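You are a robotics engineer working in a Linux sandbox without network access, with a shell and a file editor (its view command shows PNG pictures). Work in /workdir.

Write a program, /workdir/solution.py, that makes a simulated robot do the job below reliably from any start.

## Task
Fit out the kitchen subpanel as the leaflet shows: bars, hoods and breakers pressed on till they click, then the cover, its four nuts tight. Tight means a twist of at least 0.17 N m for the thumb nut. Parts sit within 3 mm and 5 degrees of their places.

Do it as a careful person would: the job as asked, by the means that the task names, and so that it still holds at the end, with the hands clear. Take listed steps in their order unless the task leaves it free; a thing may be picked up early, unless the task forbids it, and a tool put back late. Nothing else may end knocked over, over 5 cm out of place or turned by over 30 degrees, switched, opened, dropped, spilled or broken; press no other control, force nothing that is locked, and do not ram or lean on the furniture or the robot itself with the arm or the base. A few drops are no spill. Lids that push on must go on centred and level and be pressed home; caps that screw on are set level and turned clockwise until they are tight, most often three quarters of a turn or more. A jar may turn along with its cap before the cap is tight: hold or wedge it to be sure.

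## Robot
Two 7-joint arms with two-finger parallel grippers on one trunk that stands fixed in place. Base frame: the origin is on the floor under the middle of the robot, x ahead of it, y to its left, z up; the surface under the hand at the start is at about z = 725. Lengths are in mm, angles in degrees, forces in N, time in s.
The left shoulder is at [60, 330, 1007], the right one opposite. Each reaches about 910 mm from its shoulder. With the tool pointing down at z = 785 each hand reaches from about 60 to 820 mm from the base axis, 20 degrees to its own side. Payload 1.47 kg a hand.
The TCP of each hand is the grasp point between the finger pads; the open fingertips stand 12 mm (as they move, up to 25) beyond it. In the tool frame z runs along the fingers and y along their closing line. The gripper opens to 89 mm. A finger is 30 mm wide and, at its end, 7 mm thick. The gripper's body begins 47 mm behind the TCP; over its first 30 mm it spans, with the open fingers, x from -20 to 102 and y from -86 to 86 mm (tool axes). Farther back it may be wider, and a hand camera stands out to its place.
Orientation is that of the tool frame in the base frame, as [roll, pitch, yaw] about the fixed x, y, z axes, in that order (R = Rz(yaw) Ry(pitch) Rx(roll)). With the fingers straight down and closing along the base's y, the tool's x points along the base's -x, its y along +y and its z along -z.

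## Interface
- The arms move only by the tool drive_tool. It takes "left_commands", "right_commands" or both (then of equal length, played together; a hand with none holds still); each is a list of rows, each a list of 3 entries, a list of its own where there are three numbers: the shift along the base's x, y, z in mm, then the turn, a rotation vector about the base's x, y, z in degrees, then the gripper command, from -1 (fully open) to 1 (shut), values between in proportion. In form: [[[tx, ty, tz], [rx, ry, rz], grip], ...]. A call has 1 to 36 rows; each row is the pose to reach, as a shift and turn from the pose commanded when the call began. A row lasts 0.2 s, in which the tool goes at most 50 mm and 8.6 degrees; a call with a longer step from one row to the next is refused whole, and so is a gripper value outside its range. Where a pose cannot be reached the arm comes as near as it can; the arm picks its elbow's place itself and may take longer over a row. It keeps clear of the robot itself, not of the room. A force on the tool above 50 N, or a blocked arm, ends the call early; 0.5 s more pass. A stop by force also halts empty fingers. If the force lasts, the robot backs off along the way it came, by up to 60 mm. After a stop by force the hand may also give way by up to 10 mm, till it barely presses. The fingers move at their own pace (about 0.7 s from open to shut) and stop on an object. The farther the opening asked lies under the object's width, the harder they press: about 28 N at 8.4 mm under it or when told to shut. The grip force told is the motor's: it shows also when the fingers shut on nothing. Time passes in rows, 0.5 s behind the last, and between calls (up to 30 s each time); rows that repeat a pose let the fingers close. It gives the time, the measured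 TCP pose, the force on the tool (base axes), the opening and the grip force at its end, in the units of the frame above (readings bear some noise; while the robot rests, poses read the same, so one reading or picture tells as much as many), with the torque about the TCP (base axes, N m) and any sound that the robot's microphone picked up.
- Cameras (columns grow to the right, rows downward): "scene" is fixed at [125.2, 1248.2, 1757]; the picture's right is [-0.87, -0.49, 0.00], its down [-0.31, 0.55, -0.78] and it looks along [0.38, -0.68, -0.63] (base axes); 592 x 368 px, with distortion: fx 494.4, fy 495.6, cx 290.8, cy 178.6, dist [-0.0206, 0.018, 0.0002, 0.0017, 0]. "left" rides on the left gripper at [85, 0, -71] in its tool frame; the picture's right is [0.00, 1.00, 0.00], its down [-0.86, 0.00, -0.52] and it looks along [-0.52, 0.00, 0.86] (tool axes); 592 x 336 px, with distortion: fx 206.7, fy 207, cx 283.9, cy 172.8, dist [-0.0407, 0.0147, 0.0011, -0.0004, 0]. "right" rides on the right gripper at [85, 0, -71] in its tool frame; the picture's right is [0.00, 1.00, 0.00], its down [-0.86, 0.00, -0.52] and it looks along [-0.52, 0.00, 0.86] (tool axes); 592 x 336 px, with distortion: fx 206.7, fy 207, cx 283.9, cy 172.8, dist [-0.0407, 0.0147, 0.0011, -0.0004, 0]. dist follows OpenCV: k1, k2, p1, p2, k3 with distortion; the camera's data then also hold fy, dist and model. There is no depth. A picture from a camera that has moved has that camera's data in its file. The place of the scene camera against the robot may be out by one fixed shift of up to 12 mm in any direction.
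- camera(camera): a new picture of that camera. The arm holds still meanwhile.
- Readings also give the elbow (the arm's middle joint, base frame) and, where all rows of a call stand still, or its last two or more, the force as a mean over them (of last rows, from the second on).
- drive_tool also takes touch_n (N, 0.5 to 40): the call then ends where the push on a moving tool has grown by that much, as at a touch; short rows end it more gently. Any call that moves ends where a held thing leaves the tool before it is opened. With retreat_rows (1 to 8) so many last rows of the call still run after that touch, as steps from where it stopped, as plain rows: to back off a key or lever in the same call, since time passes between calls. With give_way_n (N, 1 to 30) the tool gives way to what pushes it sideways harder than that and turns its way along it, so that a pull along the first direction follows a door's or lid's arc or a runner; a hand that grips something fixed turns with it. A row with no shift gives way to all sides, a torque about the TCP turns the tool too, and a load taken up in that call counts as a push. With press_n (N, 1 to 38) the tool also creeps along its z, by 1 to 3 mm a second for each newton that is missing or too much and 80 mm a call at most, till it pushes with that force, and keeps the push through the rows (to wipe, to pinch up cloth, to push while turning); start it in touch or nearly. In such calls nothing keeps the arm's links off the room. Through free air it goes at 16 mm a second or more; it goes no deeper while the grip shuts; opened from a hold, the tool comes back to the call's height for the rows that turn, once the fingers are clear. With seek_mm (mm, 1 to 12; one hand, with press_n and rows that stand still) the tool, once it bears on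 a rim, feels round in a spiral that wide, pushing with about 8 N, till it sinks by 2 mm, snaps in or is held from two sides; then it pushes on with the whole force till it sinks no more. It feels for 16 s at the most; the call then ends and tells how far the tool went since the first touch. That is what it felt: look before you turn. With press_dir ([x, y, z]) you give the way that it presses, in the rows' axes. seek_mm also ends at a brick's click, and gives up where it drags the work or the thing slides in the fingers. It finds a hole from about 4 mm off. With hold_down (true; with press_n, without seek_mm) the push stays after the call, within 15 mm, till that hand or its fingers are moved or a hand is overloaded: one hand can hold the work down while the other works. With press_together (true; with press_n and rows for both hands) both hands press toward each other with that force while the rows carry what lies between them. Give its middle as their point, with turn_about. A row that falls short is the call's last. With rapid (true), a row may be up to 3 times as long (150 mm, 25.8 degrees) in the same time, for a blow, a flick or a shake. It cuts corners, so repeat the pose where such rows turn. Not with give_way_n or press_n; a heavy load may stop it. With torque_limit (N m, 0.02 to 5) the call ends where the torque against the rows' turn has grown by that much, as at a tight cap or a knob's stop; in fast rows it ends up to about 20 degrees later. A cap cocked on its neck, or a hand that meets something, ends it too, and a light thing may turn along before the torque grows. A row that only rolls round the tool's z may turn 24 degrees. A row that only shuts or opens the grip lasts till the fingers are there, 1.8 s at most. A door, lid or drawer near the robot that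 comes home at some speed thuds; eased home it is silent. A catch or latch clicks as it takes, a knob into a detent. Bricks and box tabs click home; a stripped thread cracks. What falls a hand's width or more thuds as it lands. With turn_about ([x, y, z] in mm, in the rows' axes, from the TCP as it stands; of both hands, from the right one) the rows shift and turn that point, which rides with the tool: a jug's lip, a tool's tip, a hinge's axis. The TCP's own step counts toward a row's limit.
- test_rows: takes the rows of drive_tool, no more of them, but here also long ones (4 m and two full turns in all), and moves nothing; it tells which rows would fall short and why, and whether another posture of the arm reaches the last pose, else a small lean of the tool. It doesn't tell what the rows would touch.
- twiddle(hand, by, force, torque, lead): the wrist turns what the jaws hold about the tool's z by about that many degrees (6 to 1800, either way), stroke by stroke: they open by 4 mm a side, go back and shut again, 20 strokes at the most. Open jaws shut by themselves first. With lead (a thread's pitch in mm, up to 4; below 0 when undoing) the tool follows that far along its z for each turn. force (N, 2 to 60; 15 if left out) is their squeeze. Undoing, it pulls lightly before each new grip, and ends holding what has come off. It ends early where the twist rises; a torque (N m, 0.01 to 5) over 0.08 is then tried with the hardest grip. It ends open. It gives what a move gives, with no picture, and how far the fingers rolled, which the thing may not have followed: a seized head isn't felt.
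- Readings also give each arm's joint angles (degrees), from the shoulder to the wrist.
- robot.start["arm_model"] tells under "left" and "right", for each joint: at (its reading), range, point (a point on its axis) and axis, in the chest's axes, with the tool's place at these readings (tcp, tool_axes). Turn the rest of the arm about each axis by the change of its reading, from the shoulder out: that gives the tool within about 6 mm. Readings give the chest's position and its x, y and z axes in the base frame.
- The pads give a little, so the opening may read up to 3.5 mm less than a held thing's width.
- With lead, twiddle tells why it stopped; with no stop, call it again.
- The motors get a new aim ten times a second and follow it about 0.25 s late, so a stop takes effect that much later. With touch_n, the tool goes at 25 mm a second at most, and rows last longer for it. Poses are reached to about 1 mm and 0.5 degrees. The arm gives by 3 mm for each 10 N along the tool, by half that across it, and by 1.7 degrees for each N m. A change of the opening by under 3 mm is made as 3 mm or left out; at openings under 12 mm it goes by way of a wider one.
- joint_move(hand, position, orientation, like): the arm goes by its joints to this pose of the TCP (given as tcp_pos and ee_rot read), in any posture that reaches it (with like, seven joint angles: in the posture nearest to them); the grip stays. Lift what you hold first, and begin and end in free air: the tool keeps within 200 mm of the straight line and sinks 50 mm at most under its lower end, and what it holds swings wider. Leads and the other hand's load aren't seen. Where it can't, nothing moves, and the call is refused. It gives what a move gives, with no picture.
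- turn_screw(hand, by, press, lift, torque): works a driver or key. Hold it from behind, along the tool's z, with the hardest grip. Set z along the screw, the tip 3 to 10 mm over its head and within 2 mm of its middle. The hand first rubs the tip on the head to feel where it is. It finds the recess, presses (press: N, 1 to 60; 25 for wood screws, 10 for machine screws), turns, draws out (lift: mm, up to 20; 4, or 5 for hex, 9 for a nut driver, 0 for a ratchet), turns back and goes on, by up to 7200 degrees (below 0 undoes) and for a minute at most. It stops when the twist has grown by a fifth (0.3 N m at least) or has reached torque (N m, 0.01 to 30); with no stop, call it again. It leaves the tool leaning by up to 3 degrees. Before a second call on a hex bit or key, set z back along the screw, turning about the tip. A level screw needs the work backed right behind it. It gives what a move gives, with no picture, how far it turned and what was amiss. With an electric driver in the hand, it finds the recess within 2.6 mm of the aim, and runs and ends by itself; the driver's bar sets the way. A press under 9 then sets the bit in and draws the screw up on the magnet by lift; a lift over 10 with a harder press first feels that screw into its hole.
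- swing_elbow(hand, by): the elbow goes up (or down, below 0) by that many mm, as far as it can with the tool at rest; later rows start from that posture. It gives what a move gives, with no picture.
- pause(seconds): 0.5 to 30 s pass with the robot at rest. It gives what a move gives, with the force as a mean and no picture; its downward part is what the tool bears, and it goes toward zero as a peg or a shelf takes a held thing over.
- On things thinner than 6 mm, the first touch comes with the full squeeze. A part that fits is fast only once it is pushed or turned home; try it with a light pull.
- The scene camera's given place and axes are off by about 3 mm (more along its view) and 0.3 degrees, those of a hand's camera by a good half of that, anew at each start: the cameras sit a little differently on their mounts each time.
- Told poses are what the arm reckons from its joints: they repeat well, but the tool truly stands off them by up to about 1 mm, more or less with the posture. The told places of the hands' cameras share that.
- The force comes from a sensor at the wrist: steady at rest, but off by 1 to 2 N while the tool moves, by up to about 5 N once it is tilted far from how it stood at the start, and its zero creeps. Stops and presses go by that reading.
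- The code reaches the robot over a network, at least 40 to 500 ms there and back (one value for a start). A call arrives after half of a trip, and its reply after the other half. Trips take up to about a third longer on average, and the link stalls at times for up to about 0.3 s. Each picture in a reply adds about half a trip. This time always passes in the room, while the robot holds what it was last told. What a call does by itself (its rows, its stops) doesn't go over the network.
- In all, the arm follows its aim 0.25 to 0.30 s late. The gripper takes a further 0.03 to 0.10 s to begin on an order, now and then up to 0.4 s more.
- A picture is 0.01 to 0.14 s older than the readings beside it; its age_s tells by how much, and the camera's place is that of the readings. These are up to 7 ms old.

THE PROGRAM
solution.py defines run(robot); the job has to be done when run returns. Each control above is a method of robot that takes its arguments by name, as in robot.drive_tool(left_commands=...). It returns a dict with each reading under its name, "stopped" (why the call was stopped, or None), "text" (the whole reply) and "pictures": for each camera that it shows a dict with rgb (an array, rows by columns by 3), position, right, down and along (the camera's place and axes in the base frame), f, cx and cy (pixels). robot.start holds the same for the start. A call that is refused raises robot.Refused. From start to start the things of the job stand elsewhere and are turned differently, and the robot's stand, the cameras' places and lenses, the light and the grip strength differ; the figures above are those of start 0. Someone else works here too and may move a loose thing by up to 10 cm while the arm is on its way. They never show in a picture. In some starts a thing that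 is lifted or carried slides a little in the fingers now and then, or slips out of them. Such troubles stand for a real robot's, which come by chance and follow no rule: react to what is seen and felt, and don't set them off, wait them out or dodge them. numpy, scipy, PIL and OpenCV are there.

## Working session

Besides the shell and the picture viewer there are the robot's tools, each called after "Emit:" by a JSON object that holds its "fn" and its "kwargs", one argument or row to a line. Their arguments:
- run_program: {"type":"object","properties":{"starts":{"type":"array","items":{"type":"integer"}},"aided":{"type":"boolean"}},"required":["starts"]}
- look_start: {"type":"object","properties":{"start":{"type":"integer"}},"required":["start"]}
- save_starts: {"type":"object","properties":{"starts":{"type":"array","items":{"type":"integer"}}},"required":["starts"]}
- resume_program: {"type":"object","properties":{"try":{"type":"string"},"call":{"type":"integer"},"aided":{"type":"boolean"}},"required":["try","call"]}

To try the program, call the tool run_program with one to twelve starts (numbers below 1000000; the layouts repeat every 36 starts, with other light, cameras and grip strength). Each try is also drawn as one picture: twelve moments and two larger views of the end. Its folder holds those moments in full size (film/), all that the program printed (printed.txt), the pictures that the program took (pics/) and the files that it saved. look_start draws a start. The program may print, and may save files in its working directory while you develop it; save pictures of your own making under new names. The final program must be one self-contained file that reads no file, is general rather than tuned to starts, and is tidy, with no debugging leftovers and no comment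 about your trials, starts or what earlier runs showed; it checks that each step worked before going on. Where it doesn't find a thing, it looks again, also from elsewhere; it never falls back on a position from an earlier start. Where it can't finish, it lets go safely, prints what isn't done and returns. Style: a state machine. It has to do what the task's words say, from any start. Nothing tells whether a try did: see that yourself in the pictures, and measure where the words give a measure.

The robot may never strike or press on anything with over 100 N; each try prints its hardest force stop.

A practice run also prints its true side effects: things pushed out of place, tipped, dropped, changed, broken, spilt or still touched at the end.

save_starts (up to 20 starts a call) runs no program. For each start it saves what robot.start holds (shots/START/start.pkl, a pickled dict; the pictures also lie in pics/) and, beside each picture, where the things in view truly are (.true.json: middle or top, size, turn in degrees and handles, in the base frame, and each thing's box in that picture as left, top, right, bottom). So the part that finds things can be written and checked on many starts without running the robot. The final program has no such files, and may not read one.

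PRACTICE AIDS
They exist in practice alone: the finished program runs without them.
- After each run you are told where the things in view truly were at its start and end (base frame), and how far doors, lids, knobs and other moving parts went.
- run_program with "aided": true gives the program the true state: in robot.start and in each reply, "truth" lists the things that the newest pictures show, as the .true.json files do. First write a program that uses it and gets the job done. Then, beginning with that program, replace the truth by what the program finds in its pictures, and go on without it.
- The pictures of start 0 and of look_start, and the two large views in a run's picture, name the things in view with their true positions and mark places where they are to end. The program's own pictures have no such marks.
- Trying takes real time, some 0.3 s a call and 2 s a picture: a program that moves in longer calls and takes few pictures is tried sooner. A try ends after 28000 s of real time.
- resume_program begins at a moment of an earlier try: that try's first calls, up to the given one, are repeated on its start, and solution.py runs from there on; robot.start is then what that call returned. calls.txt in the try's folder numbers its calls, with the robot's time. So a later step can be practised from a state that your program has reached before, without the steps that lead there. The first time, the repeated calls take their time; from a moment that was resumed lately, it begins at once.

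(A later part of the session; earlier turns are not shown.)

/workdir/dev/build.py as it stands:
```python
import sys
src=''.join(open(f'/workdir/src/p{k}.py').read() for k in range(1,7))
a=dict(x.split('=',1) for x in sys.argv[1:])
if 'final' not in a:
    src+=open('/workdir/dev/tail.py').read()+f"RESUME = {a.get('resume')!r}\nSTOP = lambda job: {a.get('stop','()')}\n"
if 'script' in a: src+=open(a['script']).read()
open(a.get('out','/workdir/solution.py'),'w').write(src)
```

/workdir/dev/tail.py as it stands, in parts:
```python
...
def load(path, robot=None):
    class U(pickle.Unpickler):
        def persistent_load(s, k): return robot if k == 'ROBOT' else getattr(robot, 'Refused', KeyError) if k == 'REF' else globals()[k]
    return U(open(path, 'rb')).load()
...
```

Emit:
{"fn": "run_program", "kwargs": {
  "starts": [37,38,39,41,43,46,50,52],
  "aided": true
}}

```text
start 37: the program ran to its end; ended at 465 s after 241 calls; force stops 0; side effects: none; picture: runs/049_start37/film.png
truly, at the start (base frame, mm): subpanel enclosure middle [667.0, 324.0, 764.0], turned -93.0 degrees; panel cover middle [640.0, 658.0, 739.0], turned -8.0 degrees; neutral bar middle [505.0, -7.0, 734.0], turned -96.0 degrees; ground bar middle [458.0, 472.0, 734.0], turned 76.0 degrees; lug hood middle [459.0, 122.0, 734.0], turned -66.0 degrees; lug hood middle [576.0, 85.0, 734.0], turned 153.0 degrees; double breaker middle [825.0, -126.0, 750.0], turned -64.0 degrees; ground fault breaker middle [592.0, -17.0, 737.0], turned 136.0 degrees; single breaker middle [458.0, 255.0, 737.0], turned -69.0 degrees; single breaker middle [473.0, -113.0, 737.0], turned -4.0 degrees; ground fault breaker middle [760.0, 92.0, 737.0], turned -111.0 degrees; single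 breaker middle [773.0, -9.0, 737.0], turned 175.0 degrees; single breaker middle [590.0, -186.0, 737.0], turned -97.0 degrees; thumb nut middle [426.0, 334.0, 733.0], turned -132.0 degrees; thumb nut middle [472.0, 386.0, 733.0], turned -11.0 degrees; thumb nut middle [441.0, 52.0, 733.0], turned -177.0 degrees
truly, at the end (base frame, mm): subpanel enclosure middle [667.0, 324.0, 764.0], turned -93.0 degrees; panel cover middle [640.0, 658.0, 739.0], turned -8.0 degrees; neutral bar middle [723.0, 376.0, 770.0], turned 87.0 degrees; ground bar middle [717.0, 256.0, 770.0], turned 87.0 degrees; lug hood middle [459.0, 122.0, 734.0], turned -66.0 degrees; lug hood middle [576.0, 85.0, 734.0], turned 153.0 degrees; double breaker middle [825.0, -126.0, 750.0], turned -64.0 degrees; ground fault breaker middle [592.0, -17.0, 737.0], turned 136.0 degrees; single breaker middle [458.0, 255.0, 737.0], turned -69.0 degrees; single breaker middle [473.0, -113.0, 737.0], turned -4.0 degrees; ground fault breaker middle [760.0, 92.0, 737.0], turned -111.0 degrees; single breaker middle [773.0, -9.0, 737.0], turned 175.0 degrees; thumb nut middle [426.0, 334.0, 733.0], turned -132.0 degrees; thumb nut middle [472.0, 386.0, 733.0], turned -11.0 degrees; thumb nut middle [441.0, 52.0, 733.0], turned -177.0 degrees; thumb nut middle [512.0, 84.0, 733.0], turned -105.0 degrees
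left: 14 t 464.5 real 643

start 38: the program ran to its end; ended at 363 s after 191 calls; force stops 0; side effects: none; picture: runs/049_start38/film.png
truly, at the start (base frame, mm): subpanel enclosure middle [707.0, 153.0, 764.0], turned 92.0 degrees; panel cover middle [623.0, 562.0, 739.0], turned 2.0 degrees; neutral bar middle [512.0, 102.0, 734.0], turned 24.0 degrees; ground bar middle [585.0, 389.0, 734.0], turned -114.0 degrees; lug hood middle [488.0, 306.0, 734.0], turned 54.0 degrees; lug hood middle [515.0, 206.0, 734.0], turned 73.0 degrees; double breaker middle [747.0, -297.0, 750.0], turned -71.0 degrees; ground fault breaker middle [530.0, -27.0, 737.0], turned -146.0 degrees; single breaker middle [436.0, -55.0, 737.0], turned -157.0 degrees; single breaker middle [796.0, -130.0, 737.0], turned 26.0 degrees; ground fault breaker middle [631.0, -257.0, 737.0], turned 164.0 degrees; single breaker middle [491.0, -200.0, 737.0], turned 172.0 degrees; single breaker middle [660.0, -135.0, 737.0], turned -81.0 degrees; thumb nut middle [552.0, 258.0, 733.0], turned -27.0 degrees; thumb nut middle [431.0, 205.0, 733.0], turned -67.0 degrees; thumb nut middle [635.0, -47.0, 733.0], turned -140.0 degrees
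truly, at the end (base frame, mm): subpanel enclosure middle [707.0, 153.0, 764.0], turned 92.0 degrees; panel cover middle [623.0, 562.0, 739.0], turned 2.0 degrees; neutral bar middle [656.0, 96.0, 770.0], turned -88.0 degrees; ground bar middle [652.0, 216.0, 770.0], turned 92.0 degrees; lug hood middle [488.0, 306.0, 734.0], turned 54.0 degrees; lug hood middle [515.0, 206.0, 734.0], turned 73.0 degrees; ground fault breaker middle [530.0, -27.0, 737.0], turned -146.0 degrees; single breaker middle [436.0, -55.0, 737.0], turned -157.0 degrees; ground fault breaker middle [631.0, -257.0, 737.0], turned 164.0 degrees; single breaker middle [491.0, -200.0, 737.0], turned 172.0 degrees; single breaker middle [660.0, -135.0, 737.0], turned -81.0 degrees; thumb nut middle [552.0, 258.0, 733.0], turned -27.0 degrees; thumb nut middle [431.0, 205.0, 733.0], turned -67.0 degrees; thumb nut middle [417.0, 32.0, 733.0], turned -112.0 degrees; leaflet middle [946.0, 174.0, 858.0], turned -91.0 degrees
left: 14 t 363.1 real 518

start 39: the program ran to its end; ended at 567 s after 272 calls; force stops 0; side effects: none; picture: runs/049_start39/film.png
truly, at the start (base frame, mm): subpanel enclosure middle [692.0, 153.0, 764.0], turned 89.0 degrees; panel cover middle [599.0, 554.0, 739.0], turned 71.0 degrees; neutral bar middle [494.0, 122.0, 734.0], turned 3.0 degrees; ground bar middle [477.0, 64.0, 734.0], turned -28.0 degrees; lug hood middle [729.0, -89.0, 734.0], turned -134.0 degrees; lug hood middle [539.0, 328.0, 734.0], turned -148.0 degrees; double breaker middle [718.0, -187.0, 750.0], turned -55.0 degrees; ground fault breaker middle [537.0, -376.0, 737.0], turned 65.0 degrees; single breaker middle [460.0, -138.0, 737.0], turned 151.0 degrees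; single breaker middle [588.0, -214.0, 737.0], turned 65.0 degrees; ground fault breaker middle [603.0, -150.0, 737.0], turned -88.0 degrees; single breaker middle [462.0, -257.0, 737.0], turned -174.0 degrees; single breaker middle [771.0, -356.0, 737.0], turned 39.0 degrees; thumb nut middle [432.0, 196.0, 733.0], turned 82.0 degrees; thumb nut middle [410.0, 245.0, 733.0], turned -148.0 degrees; thumb nut middle [412.0, -37.0, 733.0], turned -74.0 degrees
truly, at the end (base frame, mm): subpanel enclosure middle [692.0, 153.0, 764.0], turned 89.0 degrees; panel cover middle [599.0, 554.0, 739.0], turned 71.0 degrees; neutral bar middle [637.0, 99.0, 770.0], turned -92.0 degrees; ground bar middle [640.0, 219.0, 770.0], turned 89.0 degrees; lug hood middle [539.0, 328.0, 734.0], turned -148.0 degrees; double breaker middle [718.0, -187.0, 750.0], turned -55.0 degrees; ground fault breaker middle [537.0, -376.0, 737.0], turned 65.0 degrees; single breaker middle [460.0, -138.0, 737.0], turned 151.0 degrees; single breaker middle [462.0, -257.0, 737.0], turned -174.0 degrees; single breaker middle [771.0, -356.0, 737.0], turned 39.0 degrees; thumb nut middle [432.0, 196.0, 733.0], turned 82.0 degrees; thumb nut middle [410.0, 245.0, 733.0], turned -148.0 degrees; thumb nut middle [412.0, -37.0, 733.0], turned -74.0 degrees; thumb nut middle [510.0, 196.0, 733.0], turned -91.0 degrees; leaflet middle [952.0, 169.0, 858.0], turned -82.0 degrees
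108 Setback in put_down: the neutral bar slipped out
left: 14 t 566.6 real 738

start 41: the program ran to its end; ended at 578 s after 275 calls; force stops 0; side effects: none; picture: runs/049_start41/film.png
truly, at the start (base frame, mm): subpanel enclosure middle [678.0, 221.0, 764.0], turned -84.0 degrees; panel cover middle [675.0, 621.0, 739.0], turned 144.0 degrees; neutral bar middle [433.0, -89.0, 734.0], turned -55.0 degrees; ground bar middle [437.0, 306.0, 734.0], turned 3.0 degrees; lug hood middle [430.0, 145.0, 734.0], turned 57.0 degrees; lug hood middle [526.0, 41.0, 734.0], turned -97.0 degrees; double breaker middle [473.0, -222.0, 750.0], turned 58.0 degrees; ground fault breaker middle [625.0, -295.0, 737.0], turned -60.0 degrees; single breaker middle [601.0, -100.0, 737.0], turned 149.0 degrees; single breaker middle [730.0, -139.0, 737.0], turned 152.0 degrees; ground fault breaker middle [847.0, -106.0, 737.0], turned -27.0 degrees; single breaker middle [682.0, 3.0, 737.0], turned -57.0 degrees; single breaker middle [551.0, -238.0, 737.0], turned -142.0 degrees; thumb nut middle [508.0, 214.0, 733.0], turned 151.0 degrees; thumb nut middle [495.0, 384.0, 733.0], turned 4.0 degrees; thumb nut middle [436.0, 50.0, 733.0], turned -179.0 degrees
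truly, at the end (base frame, mm): subpanel enclosure middle [678.0, 221.0, 764.0], turned -84.0 degrees; panel cover middle [675.0, 621.0, 739.0], turned 144.0 degrees; neutral bar middle [725.0, 281.0, 770.0], turned -84.0 degrees; ground bar middle [738.0, 162.0, 770.0], turned -84.0 degrees; lug hood middle [430.0, 145.0, 734.0], turned 57.0 degrees; lug hood middle [526.0, 41.0, 734.0], turned -97.0 degrees; double breaker middle [473.0, -222.0, 750.0], turned 58.0 degrees; single breaker middle [601.0, -100.0, 737.0], turned 149.0 degrees; single breaker middle [730.0, -139.0, 737.0], turned 152.0 degrees; ground fault breaker middle [847.0, -106.0, 737.0], turned -27.0 degrees; single breaker middle [682.0, 3.0, 737.0], turned -57.0 degrees; single breaker middle [551.0, -238.0, 737.0], turned -142.0 degrees; thumb nut middle [508.0, 214.0, 733.0], turned 151.0 degrees; thumb nut middle [495.0, 384.0, 733.0], turned 4.0 degrees; thumb nut middle [436.0, 50.0, 733.0], turned -179.0 degrees; thumb nut middle [581.0, 18.0, 733.0], turned -126.0 degrees
146 Setback in pick: the fingers missed the neutral bar
left: 14 t 577.5 real 764

start 43: the program ran to its end; ended at 485 s after 235 calls; force stops 0; side effects: none; picture: runs/049_start43/film.png
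truly, at the start (base frame, mm): subpanel enclosure middle [662.0, 324.0, 764.0], turned -84.0 degrees; panel cover middle [594.0, 646.0, 739.0], turned 1.0 degrees; neutral bar middle [463.0, 88.0, 734.0], turned -91.0 degrees; ground bar middle [438.0, 343.0, 734.0], turned 94.0 degrees; lug hood middle [473.0, 438.0, 734.0], turned 58.0 degrees; lug hood middle [422.0, -9.0, 734.0], turned -91.0 degrees; double breaker middle [478.0, -208.0, 750.0], turned -53.0 degrees; ground fault breaker middle [574.0, 42.0, 737.0], turned -51.0 degrees; single breaker middle [675.0, -91.0, 737.0], turned 126.0 degrees; single breaker middle [846.0, 33.0, 737.0], turned -128.0 degrees; ground fault breaker middle [737.0, 108.0, 737.0], turned 137.0 degrees; single breaker middle [460.0, -101.0, 737.0], turned 172.0 degrees; single breaker middle [574.0, -37.0, 737.0], turned -174.0 degrees; thumb nut middle [499.0, 382.0, 733.0], turned -44.0 degrees; thumb nut middle [442.0, 273.0, 733.0], turned 140.0 degrees; thumb nut middle [510.0, 176.0, 733.0], turned -176.0 degrees
truly, at the end (base frame, mm): subpanel enclosure middle [662.0, 324.0, 764.0], turned -84.0 degrees; panel cover middle [594.0, 646.0, 739.0], turned 1.0 degrees; neutral bar middle [709.0, 384.0, 770.0], turned -84.0 degrees; ground bar middle [722.0, 265.0, 770.0], turned 96.0 degrees; lug hood middle [473.0, 438.0, 734.0], turned 58.0 degrees; double breaker middle [478.0, -208.0, 750.0], turned -53.0 degrees; ground fault breaker middle [574.0, 42.0, 737.0], turned -51.0 degrees; ground fault breaker middle [737.0, 108.0, 737.0], turned 137.0 degrees; single breaker middle [460.0, -101.0, 737.0], turned 172.0 degrees; thumb nut middle [499.0, 382.0, 733.0], turned -44.0 degrees; thumb nut middle [442.0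, 273.0, 733.0], turned 140.0 degrees; thumb nut middle [510.0, 176.0, 733.0], turned -176.0 degrees; thumb nut middle [396.0, 121.0, 733.0], turned 68.0 degrees; leaflet middle [955.0, 336.0, 858.0], turned -93.0 degrees
left: 14 t 484.4 real 667

start 46: the program ran to its end; ended at 363 s after 190 calls; force stops 0; side effects: none; picture: runs/049_start46/film.png
truly, at the start (base frame, mm): subpanel enclosure middle [655.0, 210.0, 764.0], turned -90.0 degrees; panel cover middle [645.0, 648.0, 739.0], turned 179.0 degrees; neutral bar middle [481.0, -181.0, 734.0], turned -172.0 degrees; ground bar middle [504.0, 425.0, 734.0], turned -165.0 degrees; lug hood middle [466.0, 179.0, 734.0], turned 51.0 degrees; lug hood middle [421.0, -108.0, 734.0], turned 140.0 degrees; double breaker middle [656.0, -138.0, 750.0], turned -167.0 degrees; ground fault breaker middle [503.0, 66.0, 737.0], turned -155.0 degrees; single breaker middle [612.0, -27.0, 737.0], turned 100.0 degrees; single breaker middle [735.0, -263.0, 737.0], turned -18.0 degrees; ground fault breaker middle [486.0, -36.0, 737.0], turned 115.0 degrees; single breaker middle [784.0, -89.0, 737.0], turned -34.0 degrees; single breaker middle [627.0, -302.0, 737.0], turned 30.0 degrees; thumb nut middle [485.0, 289.0, 733.0], turned -134.0 degrees; thumb nut middle [431.0, 280.0, 733.0], turned -3.0 degrees; thumb nut middle [444.0, 66.0, 733.0], turned 61.0 degrees
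truly, at the end (base frame, mm): subpanel enclosure middle [655.0, 210.0, 764.0], turned -90.0 degrees; panel cover middle [645.0, 648.0, 739.0], turned 179.0 degrees; neutral bar middle [708.0, 265.0, 770.0], turned -90.0 degrees; ground bar middle [708.0, 145.0, 770.0], turned 90.0 degrees; lug hood middle [466.0, 179.0, 734.0], turned 51.0 degrees; lug hood middle [421.0, -108.0, 734.0], turned 140.0 degrees; double breaker middle [656.0, -138.0, 750.0], turned -167.0 degrees; ground fault breaker middle [503.0, 66.0, 737.0], turned -155.0 degrees; single breaker middle [612.0, -27.0, 737.0], turned 100.0 degrees; single breaker middle [735.0, -263.0, 737.0], turned -18.0 degrees; ground fault breaker middle [486.0, -36.0, 737.0], turned 115.0 degrees; single breaker middle [784.0, -89.0, 737.0], turned -34.0 degrees; thumb nut middle [485.0, 289.0, 733.0], turned -134.0 degrees; thumb nut middle [431.0, 280.0, 733.0], turned -3.0 degrees; thumb nut middle [444.0, 66.0, 733.0], turned 61.0 degrees; thumb nut middle [485.0, 238.0, 733.0], turned -151.0 degrees
left: 14 t 363.1 real 520

start 50: the program ran to its end; ended at 439 s after 199 calls; force stops 0; side effects: none; picture: runs/049_start50/film.png
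truly, at the start (base frame, mm): subpanel enclosure middle [685.0, 222.0, 764.0], turned -93.0 degrees; panel cover middle [605.0, 602.0, 739.0], turned 6.0 degrees; neutral bar middle [471.0, -20.0, 734.0], turned -23.0 degrees; ground bar middle [532.0, 325.0, 734.0], turned -101.0 degrees; lug hood middle [463.0, 322.0, 734.0], turned 133.0 degrees; lug hood middle [458.0, -104.0, 734.0], turned 83.0 degrees; double breaker middle [714.0, -20.0, 750.0], turned 108.0 degrees; ground fault breaker middle [539.0, -124.0, 737.0], turned 58.0 degrees; single breaker middle [595.0, 0.0, 737.0], turned 145.0 degrees; single breaker middle [736.0, -137.0, 737.0], turned -173.0 degrees; ground fault breaker middle [523.0, -305.0, 737.0], turned 68.0 degrees; single breaker middle [642.0, -294.0, 737.0], turned -103.0 degrees; single breaker middle [484.0, 129.0, 737.0], turned 130.0 degrees; thumb nut middle [499.0, 420.0, 733.0], turned -150.0 degrees; thumb nut middle [448.0, 433.0, 733.0], turned -135.0 degrees; thumb nut middle [499.0, 210.0, 733.0], turned 31.0 degrees
truly, at the end (base frame, mm): subpanel enclosure middle [685.0, 222.0, 764.0], turned -93.0 degrees; panel cover middle [605.0, 602.0, 739.0], turned 6.0 degrees; neutral bar middle [741.0, 274.0, 770.0], turned -93.0 degrees; ground bar middle [735.0, 154.0, 770.0], turned 87.0 degrees; lug hood middle [463.0, 322.0, 734.0], turned 133.0 degrees; lug hood middle [458.0, -104.0, 734.0], turned 83.0 degrees; double breaker middle [714.0, -20.0, 750.0], turned 108.0 degrees; ground fault breaker middle [539.0, -124.0, 737.0], turned 58.0 degrees; single breaker middle [736.0, -137.0, 737.0], turned -173.0 degrees; ground fault breaker middle [523.0, -305.0, 737.0], turned 68.0 degrees; single breaker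 middle [642.0, -294.0, 737.0], turned -103.0 degrees; single breaker middle [484.0, 129.0, 737.0], turned 130.0 degrees; thumb nut middle [499.0, 420.0, 733.0], turned -150.0 degrees; thumb nut middle [448.0, 433.0, 733.0], turned -135.0 degrees; thumb nut middle [499.0, 210.0, 733.0], turned 31.0 degrees; leaflet middle [948.0, 237.0, 858.0], turned -95.0 degrees
left: 14 t 439.2 real 631

start 52: the program ran to its end; ended at 260 s after 137 calls; force stops 0; side effects: none; picture: runs/049_start52/film.png
truly, at the start (base frame, mm): subpanel enclosure middle [676.0, 225.0, 764.0], turned -86.0 degrees; panel cover middle [607.0, 611.0, 739.0], turned 116.0 degrees; neutral bar middle [499.0, 17.0, 734.0], turned 167.0 degrees; ground bar middle [519.0, 302.0, 734.0], turned 111.0 degrees; lug hood middle [504.0, 78.0, 734.0], turned -32.0 degrees; lug hood middle [439.0, -51.0, 734.0], turned 77.0 degrees; double breaker middle [681.0, -278.0, 750.0], turned 12.0 degrees; ground fault breaker middle [618.0, -173.0, 737.0], turned -152.0 degrees; single breaker middle [492.0, -148.0, 737.0], turned 70.0 degrees; single breaker middle [836.0, -45.0, 737.0], turned -119.0 degrees; ground fault breaker middle [650.0, -32.0, 737.0], turned -24.0 degrees; single breaker middle [459.0, -311.0, 737.0], turned 63.0 degrees; single breaker middle [791.0, -175.0, 737.0], turned -63.0 degrees; thumb nut middle [505.0, 385.0, 733.0], turned -174.0 degrees; thumb nut middle [474.0, 207.0, 733.0], turned -156.0 degrees; thumb nut middle [524.0, 225.0, 733.0], turned 77.0 degrees
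truly, at the end (base frame, mm): subpanel enclosure middle [676.0, 225.0, 764.0], turned -86.0 degrees; panel cover middle [607.0, 611.0, 739.0], turned 116.0 degrees; neutral bar middle [725.0, 283.0, 770.0], turned 94.0 degrees; ground bar middle [733.0, 164.0, 770.0], turned 94.0 degrees; lug hood middle [504.0, 78.0, 734.0], turned -32.0 degrees; lug hood middle [439.0, -51.0, 734.0], turned 77.0 degrees; double breaker middle [681.0, -278.0, 750.0], turned 12.0 degrees; ground fault breaker middle [618.0, -173.0, 737.0], turned -152.0 degrees; single breaker middle [492.0, -148.0, 737.0], turned 70.0 degrees; single breaker middle [836.0, -45.0, 737.0], turned -119.0 degrees; ground fault breaker middle [650.0, -32.0, 737.0], turned -24.0 degrees; single breaker middle [459.0, -311.0, 737.0], turned 63.0 degrees; single breaker middle [791.0, -175.0, 737.0], turned -63.0 degrees; thumb nut middle [505.0, 385.0, 733.0], turned -174.0 degrees; thumb nut middle [474.0, 207.0, 733.0], turned -156.0 degrees; thumb nut middle [524.0, 225.0, 733.0], turned 77.0 degrees
left: 14 t 260.4 real 368
```

Emit:
{"fn": "resume_program", "kwargs": {
  "try": "048_start176",
  "call": 36,
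  "aided": true
}}

```text
start 176: the program ran to its end; ended at 376 s after 138 calls; force stops 0; side effects: none; picture: runs/050_start176/film.png
truly, at the start (base frame, mm): subpanel enclosure middle [655.0, 310.0, 764.0], turned -90.0 degrees; panel cover middle [616.0, 672.0, 739.0], turned -151.0 degrees; neutral bar middle [460.0, 233.0, 734.0], turned 1.0 degrees; ground bar middle [479.0, 459.0, 734.0], turned -3.0 degrees; lug hood middle [493.0, 414.0, 734.0], turned -98.0 degrees; lug hood middle [422.0, 183.0, 734.0], turned -29.0 degrees; double breaker middle [706.0, -144.0, 750.0], turned 163.0 degrees; ground fault breaker middle [484.0, -150.0, 737.0], turned 167.0 degrees; single breaker middle [777.0, 41.0, 737.0], turned -125.0 degrees; single breaker middle [459.0, 82.0, 758.0], turned 178.0 degrees; ground fault breaker middle [667.0, 72.0, 737.0], turned -87.0 degrees; single breaker middle [549.0, -3.0, 737.0], turned -107.0 degrees; single breaker middle [441.0, -27.0, 737.0], turned -29.0 degrees; thumb nut middle [503.0, 327.0, 733.0], turned 30.0 degrees; thumb nut middle [416.0, 407.0, 733.0], turned -75.0 degrees; thumb nut middle [450.0, 322.0, 733.0], turned -40.0 degrees
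truly, at the end (base frame, mm): subpanel enclosure middle [655.0, 310.0, 764.0], turned -90.0 degrees; panel cover middle [616.0, 672.0, 739.0], turned -151.0 degrees; neutral bar middle [708.0, 365.0, 770.0], turned 90.0 degrees; ground bar middle [708.0, 245.0, 770.0], turned 90.0 degrees; lug hood middle [493.0, 414.0, 734.0], turned -98.0 degrees; lug hood middle [410.0, 127.0, 734.0], turned -21.0 degrees; double breaker middle [706.0, -144.0, 750.0], turned 163.0 degrees; ground fault breaker middle [484.0, -150.0, 737.0], turned 167.0 degrees; single breaker middle [777.0, 41.0, 737.0], turned -125.0 degrees; single breaker middle [459.0, 82.0, 758.0], turned 178.0 degrees; ground fault breaker middle [667.0, 72.0, 737.0], turned -87.0 degrees; single breaker middle [549.0, -3.0, 737.0], turned -107.0 degrees; single breaker middle [441.0, -27.0, 737.0], turned -29.0 degrees; thumb nut middle [503.0, 327.0, 733.0], turned 30.0 degrees; thumb nut middle [416.0, 407.0, 733.0], turned -75.0 degrees; thumb nut middle [450.0, 322.0, 733.0], turned -40.0 degrees
left: 14 t 376.4 real 331
```

```bash
cd /workdir && for d in runs/049_* runs/050_*; do echo "# $d"; grep -E "^(PLAN|!!)" $d/log.txt | sed -E 's/at \[[^]]*\]//; s/g2 \[[^]]*\]//; s/ +/ /g' | cut -c1-150; done
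```

```text
# runs/049_start37
PLAN neutral bar left cost 9.7 w22 tilt 0 up [0. 1. 0.] -> HO [ 520. -117.4 877.4] None [645.8 -85.5 757. ] tilt 0 up [ 0. 0. -1.]
!! overturned neutral bar
PLAN ground bar left cost 7.8 w22 tilt 0 up [ 0. -1. 0.] -> HO [ 524.6 -228.5 874.1] None [673.7 39.1 749.5] tilt 15 up [ 0. 0. -1.]
!! overturned ground bar
PLAN neutral bar right cost 16.9 w18 tilt 0 up [ 0. 0. -1.] -> None [496. 0.5 761.1] tilt 45 up [ 0. 0.7 -0.7]
PLAN neutral bar right cost 12.4 w22 tilt 0 up [0. 1. 0.] -> HO [520. 102.6 862.6] (-55, 53, 34) [722.9 365. 791. ] tilt 0 up [0. 0. 1.]
PLAN ground bar right cost 12.2 w72 tilt 30 up [ 0. 0. -1.] -> None [596.2 -93.4 754.7] tilt 15 up [ 0. 0.7 -0.7]
PLAN ground bar right cost 10.0 w72 tilt 0 up [0. 1. 0.] -> HO [ 520. -227.4 862.6] (65, 53, 34) [717.9 257. 791. ] tilt 0 up [0. 0. 1.]
# runs/049_start38
PLAN neutral bar right cost 9.1 w22 tilt 0 up [ 0. -1. 0.] -> HO [520. 7.4 877.4] None [513.6 84.5 757. ] tilt 0 up [ 0. 0. -1.]
!! overturned neutral bar
!! no overturn ground bar
PLAN neutral bar right cost 15.9 w18 tilt 0 up [ 0. -0. -1.] -> None [ 573.3 -127. 761.1] tilt 45 up [ 0. 0.7 -0.7]
PLAN neutral bar right cost 11.2 w22 tilt 0 up [0. 1. 0.] -> HO [520. -7.4 862.6] (-55, 53, 34) [656.6 86.7 791. ] tilt 0 up [0. 0. 1.]
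PLAN ground bar left cost 8.2 w22 tilt 0 up [0. 1. 0.] -> None [ 543.5 -129.1 755. ] tilt 0 up [0. 1. 0.]
PLAN ground bar right cost 8.8 w72 tilt 0 up [ 0. -1. 0.] -> HO [516.3 103.6 862.6] (65, 53, 34) [651.6 215.9 791. ] tilt 0 up [0. 0. 1.]
# runs/049_start39
PLAN neutral bar right cost 9.2 w22 tilt 0 up [ 0. -1. 0.] -> HO [520. 117.4 877.4] None [488.9 121.2 757. ] tilt 0 up [ 0. 0. -1.]
!! overturned neutral bar
PLAN ground bar right cost 6.6 w72 tilt 0 up [0. 1. 0.] -> HO [523.7 116.4 877.4] None [499.3 15.2 757. ] tilt 0 up [ 0. 0. -1.]
!! overturned ground bar
PLAN neutral bar right cost 15.9 w18 tilt 0 up [ 0. 0. -1.] -> None [ 639.3 -325. 761.1] tilt 45 up [ 0. 0.7 -0.7]
!! Setback in put_down: the neutral bar slipped out
PLAN neutral bar right cost 15.9 w18 tilt 0 up [ 0. 0. -1.] -> None [ 639.3 -325. 761.1] tilt 45 up [ 0. 0.7 -0.7]
PLAN neutral bar right cost 10.9 w22 tilt 0 up [0. 1. 0.] -> HO [520. 102.6 862.6] (-55, 53, 34) [637. 111. 791.] tilt 0 up [0. 0. 1.]
PLAN ground bar right cost 10.8 w72 tilt 15 up [ 0. -0. -1.] -> None [ 643.3 -311.7 750.7] tilt 30 up [ 0. 0.7 -0.7]
PLAN ground bar right cost 9.1 w72 tilt 0 up [0. 1. 0.] -> HO [ 520. -227.4 862.6] (65, 53, 34) [640.2 219.1 791. ] tilt 0 up [0. 0. 1.]
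# runs/049_start41
PLAN neutral bar right cost 9.1 w22 tilt 0 up [ 0. -1. 0.] -> HO [520. 117.4 877.4] None [548.2 452.5 757. ] tilt 0 up [ 0. 0. -1.]
!! overturned neutral bar
PLAN ground bar left cost 8.0 w72 tilt 0 up [ 0. -1. 0.] -> HO [ 523.7 -226.4 877.4] None [520.2 -47.5 757. ] tilt 0 up [ 0. 0. -1.]
!! overturned ground bar
PLAN neutral bar left cost 17.4 w18 tilt 0 up [ 0. 0. -1.] -> None [400.1 -67.5 761.1] tilt 45 up [ 0. 0.7 -0.7]
PLAN neutral bar right cost 12.2 w22 tilt 0 up [ 0. -1. 0.] -> HO [515.8 102. 864.7] (-55, 53, 34) [726.3 269.5 791. ] tilt 0 up [0. 0. 1.]
!! Setback in pick: the fingers missed the neutral bar
PLAN neutral bar right cost 15.7 w22 tilt 0 up [ 0. -1. 0.] -> HO [515.8 102. 864.7] (-55, 53, 34) [726.1 269.3 791. ] tilt 0 up [0. 0. 1.]
PLAN ground bar left cost 10.2 w72 tilt 15 up [ 0. 0. -1.] -> None [516.3 -40.7 750.7] tilt 30 up [ 0. 0.7 -0.7]
PLAN ground bar right cost 10.6 w72 tilt 0 up [ 0. -1. 0.] -> HO [516.3 103.6 862.6] (65, 53, 34) [738.5 162.3 791. ] tilt 0 up [0. 0. 1.]
# runs/049_start43
PLAN neutral bar left cost 9.7 w22 tilt 0 up [0. 1. 0.] -> HO [ 520. -117.4 877.4] None [471.3 93.9 757. ] tilt 0 up [ 0. 0. -1.]
!! overturned neutral bar
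PLAN ground bar left cost 8.6 w22 tilt 0 up [0. 1. 0.] -> HO [ 520. -228.3 876.4] None [679.3 18.5 749.5] tilt 15 up [ 0. 0. -1.]
!! overturned ground bar
PLAN neutral bar right cost 14.6 w18 tilt 0 up [ 0. 0. -1.] -> None [461.6 39.9 761.1] tilt 45 up [ 0. 0.7 -0.7]
PLAN neutral bar right cost 12.2 w22 tilt 0 up [ 0. -1. 0.] -> HO [515.8 102. 864.7] (-55, 53, 34) [709.7 373.3 791. ] tilt 0 up [0. 0. 1.]
PLAN ground bar right cost 11.7 w72 tilt 30 up [ 0. 0. -1.] -> None [487.8 79.9 754.7] tilt 15 up [ 0. 0.7 -0.7]
PLAN ground bar right cost 9.0 w72 tilt 0 up [0. 1. 0.] -> HO [ 520. -227.4 862.6] (65, 53, 34) [721.6 266.1 791. ] tilt 0 up [0. 0. 1.]
# runs/049_start46
PLAN neutral bar left cost 9.2 w22 tilt 0 up [0. 1. 0.] -> HO [520. -7.4 877.4] None [ 535.6 -131.4 757. ] tilt 0 up [ 0. 0. -1.]
!! overturned neutral bar
!! no overturn ground bar
PLAN neutral bar right cost 13.2 w18 tilt 0 up [ 0. -0. -1.] -> None [ 515.1 -199.9 761.1] tilt 45 up [ 0. 0.7 -0.7]
PLAN neutral bar right cost 12.1 w22 tilt 0 up [ 0. -1. 0.] -> HO [515.8 102. 864.7] (-55, 53, 34) [708.4 254.2 791. ] tilt 0 up [0. 0. 1.]
PLAN ground bar left cost 7.7 w22 tilt 0 up [0. 1. 0.] -> None [ 525.2 -136.9 755. ] tilt 0 up [0. 1. 0.]
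PLAN ground bar right cost 9.1 w72 tilt 0 up [ 0. -1. 0.] -> HO [516.3 103.6 862.6] (65, 53, 34) [708. 144.1 791. ] tilt 0 up [0. 0. 1.]
# runs/049_start50
PLAN neutral bar right cost 9.3 w22 tilt 0 up [ 0. -1. 0.] -> HO [520. 117.4 877.4] None [479. -4.5 757. ] tilt 0 up [ 0. 0. -1.]
!! overturned neutral bar
PLAN ground bar left cost 14.7 w72 tilt 15 up [ 0. -1. 0.] -> HO [ 526.4 -225.7 876.1] None [516.7 290.7 756.4] tilt 15 up [ 0. 0. -1.]
!! overturned ground bar
PLAN neutral bar right cost 16.0 w18 tilt 0 up [ 0. -0. -1.] -> None [ 577. -235. 761.1] tilt 45 up [ 0. 0.7 -0.7]
PLAN neutral bar right cost 11.7 w22 tilt 0 up [0. 1. 0.] -> HO [520. -7.4 862.6] (-55, 53, 34) [741.2 287.9 791. ] tilt 0 up [0. 0. 1.]
PLAN ground bar right cost 19.2 w18 tilt 45 up [ 0. -0. -1.] -> HO [ 520. -230.1 867.3] (65, 53, 34) [733.1 148.1 790.1] tilt 15 up [0. 0. 1.]
# runs/049_start52
PLAN neutral bar left cost 9.1 w22 tilt 0 up [0. 1. 0.] -> HO [520. -7.4 877.4] None [525.2 20.4 757. ] tilt 0 up [ 0. 0. -1.]
!! while overturning the fingers missed the neutral bar
PLAN neutral bar right cost 9.4 w22 tilt 0 up [0. 1. 0.] -> None [ 553.5 -259.2 755. ] tilt 0 up [0. 1. 0.]
PLAN neutral bar right cost 11.2 w22 tilt 0 up [0. 1. 0.] -> HO [520. 102.6 862.6] (-55, 53, 34) [725.2 298. 791. ] tilt 0 up [0. 0. 1.]
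PLAN ground bar right cost 18.0 w72 tilt 30 up [ 0. -1. 0.] -> HO [520. 100.9 864.8] (65, 53, 34) [732.2 167.2 791. ] tilt 0 up [0. 0. 1.]
# runs/050_start176
PLAN neutral bar right cost 17.1 w18 tilt 0 up [ 0. 0. -1.] -> None [ 576.4 -116.7 761.1] tilt 45 up [ 0. 0.7 -0.7]
PLAN neutral bar right cost 11.1 w22 tilt 0 up [0. 1. 0.] -> HO [520. 102.6 862.6] (-55, 53, 34) [708. 353.1 791. ] tilt 0 up [0. 0. 1.]
PLAN ground bar left cost 10.7 w22 tilt 0 up [0. 1. 0.] -> None [578.7 -92.6 755. ] tilt 0 up [0. 1. 0.]
PLAN ground bar right cost 9.0 w72 tilt 0 up [ 0. -1. 0.] -> HO [516.3 103.6 862.6] (65, 53, 34) [707.9 246. 791. ] tilt 0 up [0. 0. 1.]
```

```bash
cd /workdir && export OMP_NUM_THREADS=1 OPENBLAS_NUM_THREADS=1 && python3 dev/build.py final=1 && cp solution.py final_v5.py && awk 'length>120' solution.py | wc -l && python3 -m py_compile solution.py && diff final_v4.py solution.py; cp -r lay lay_old
(timeout 560 python3 dev/det36.py $(seq 0 17) > /tmp/a.txt &); timeout 560 python3 dev/det36.py $(seq 18 35) > /tmp/b.txt; sleep 12; cat /tmp/a.txt /tmp/b.txt | tr '\n' ';'; echo
python3 - <<'E'
import pickle,numpy as np
for k in range(36):
    a,b=(pickle.load(open(f'/workdir/{d}/{k}.pkl','rb')) for d in ('lay_old','lay'))
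    for (n,p),(m,q) in list(zip(a,b))[2:4]:
        if np.abs(p[:3,2]-q[:3,2]).max()>.2 or np.abs(p[:3,3]-q[:3,3]).max()>2: print('changed',k,n,p[:3,2:].T.round(1),q[:3,2:].T.round(1))
E
```

```text
0
393,394c393,395
< def bar(name, colour, length, screws):
<     half = length / 2
---
> def bar(name, colour, post, screws):
>     _, half, pins = post
>     length = 2 * half
397a399
>     solids += [peg(x, 0, 3.2, (-0.1, 0)) for x in (-pins, pins)]
401c403
<     return Shape(name, colour, solids, 4, (UPRIGHT, Y_UP), 2, pinches, (22, 0), 0.45)
---
>     return Shape(name, colour, solids, 4, (UPRIGHT, Y_UP, UPSIDE_DOWN), 2, pinches, (22, 0), 0.45)
447c449
< NEUTRAL_BAR, GROUND_BAR = bar("neutral bar", "grey", 100, 8), bar("ground bar", "green", 72, 6)
---
> BARS = NEUTRAL_BAR, GROUND_BAR = bar("neutral bar", "grey", POSTS[0], 8), bar("ground bar", "green", POSTS[1], 6)
490,491c492,493
<         A stray is only turned a little toward the nearest rest. A nut that lies upside down can't be taken
<         with much lean, so it is let go on the edge of its rim, from where it tips onto its side.
---
>         A stray is only turned a little toward the nearest rest. A nut or a bar that lies upside down can't be
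>         righted in one go, so it is let go on an edge, from where it tips onto its side.
496,497c498,499
<         elif self.shape is NUT and self.pose[2, 2] < -0.9:
<             poses = frame([(0, -105, 0), UPSIDE_DOWN]) @ shift(-self.shape.middle)
---
>         elif self.shape in (NUT, *BARS) and self.pose[2, 2] < -0.9:
>             poses = frame([(0, -105, 0) if self.shape is NUT else (135, 0, 0), UPSIDE_DOWN]) @ shift(-self.shape.middle)
677a680,681
>             if shape in BARS and pose[2, 2] < -0.9:
>                 merit *= self.pin_holes(shape, pose, views)
701a706,715
>     def pin_holes(shape, pose, views):
>         """How clearly a bar in this pose shows the two dark holes in its foot, from 0 to 1."""
>         pins = POSTS[BARS.index(shape)][2]
>         holes = apply(pose, grid(np.r_[steps(2, 2) - pins, steps(2, 2) + pins], steps(2, 2), [0]))
>         between = apply(pose, grid(steps(pins - 8, 3), [0], [0]))
>         light = [sample(view.rgb[..., 1], view.project(np.r_[holes, between])[None])[0] + 1 for view in views]
>         darkness = [row[:len(holes)].reshape(2, -1).min(1).max() / np.median(row[len(holes):]) for row in light]
>         return ramp(np.median(darkness), 0.9, 0.6)
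> 
>     @staticmethod
1508c1522,1523
<         return np.maximum(distance - 600, 0) / 12 + (1 - upright) * (20 if shape.small else 3) + height / 15
---
>         lying = (1 - upright) * (20 if shape.small else 3) + 15 * ((upright < -0.9) & (shape in BARS))
>         return np.maximum(distance - 600, 0) / 12 + lying + height / 15
1977a1993
>         """Sets the held part on the bench. A finger that lies under it is drawn out backward."""
1985a2002,2003
>         if abs(hand.pose[2, 1]) > 0.5:
>             hand.move(backed(hand.pose, 25))
0 15s worst 1.5 ;1 14s worst 1.4 ;2 15s worst 3.4 ;3 17s worst 1.2 ;4 18s worst 2.0 ;5 17s worst 1.5 ;6 14s worst 4.0 ;7 15s worst 2.0 ;8 15s worst 1.4 ;9 14s worst 3.0 ;10 13s worst 3.7 ;11 15s worst 2.3 ;12 14s worst 1.6 ;13 15s worst 2.6 ;14 15s worst 2.4 ;15 15s worst 1.4 ;16 15s worst 3.0 ;17 14s worst 1.6 ;18 15s worst 2.1 ;19 14s worst 1.7 ;20 14s worst 1.5 ;21 13s worst 2.5 ;22 16s worst 1.5 ;23 15s worst 1.6 ;24 17s worst 1.7 ;25 14s worst 2.6 ;26 16s worst 2.6 ;27 14s worst 2.3 ;28 15s worst 0.0 ;29 14s worst 0.0 ;30 14s worst 0.0 ;31 14s worst 0.0 ;32 15s worst 0.0 ;33 14s worst 0.0 ;34 16s worst 0.0 ;35 14s worst 0.0 ;
```

```bash
cd /workdir && cmp solution.py final_v5.py && echo same && wc -l solution.py && python3 -c "import ast;ast.parse(open('solution.py').read());print('ok')" && ls
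```

```text
same
2171 solution.py
ok
__pycache__
dev
final_v1.py
final_v2.py
final_v3.py
final_v4.py
final_v5.py
lay
lay_bak
lay_old
pics
runs
shots
solution.py
src
src_v1
src_v10
src_v11
src_v12
src_v2
src_v3
src_v4
src_v5
src_v6
src_v7
src_v8
src_v9
start0
v
```

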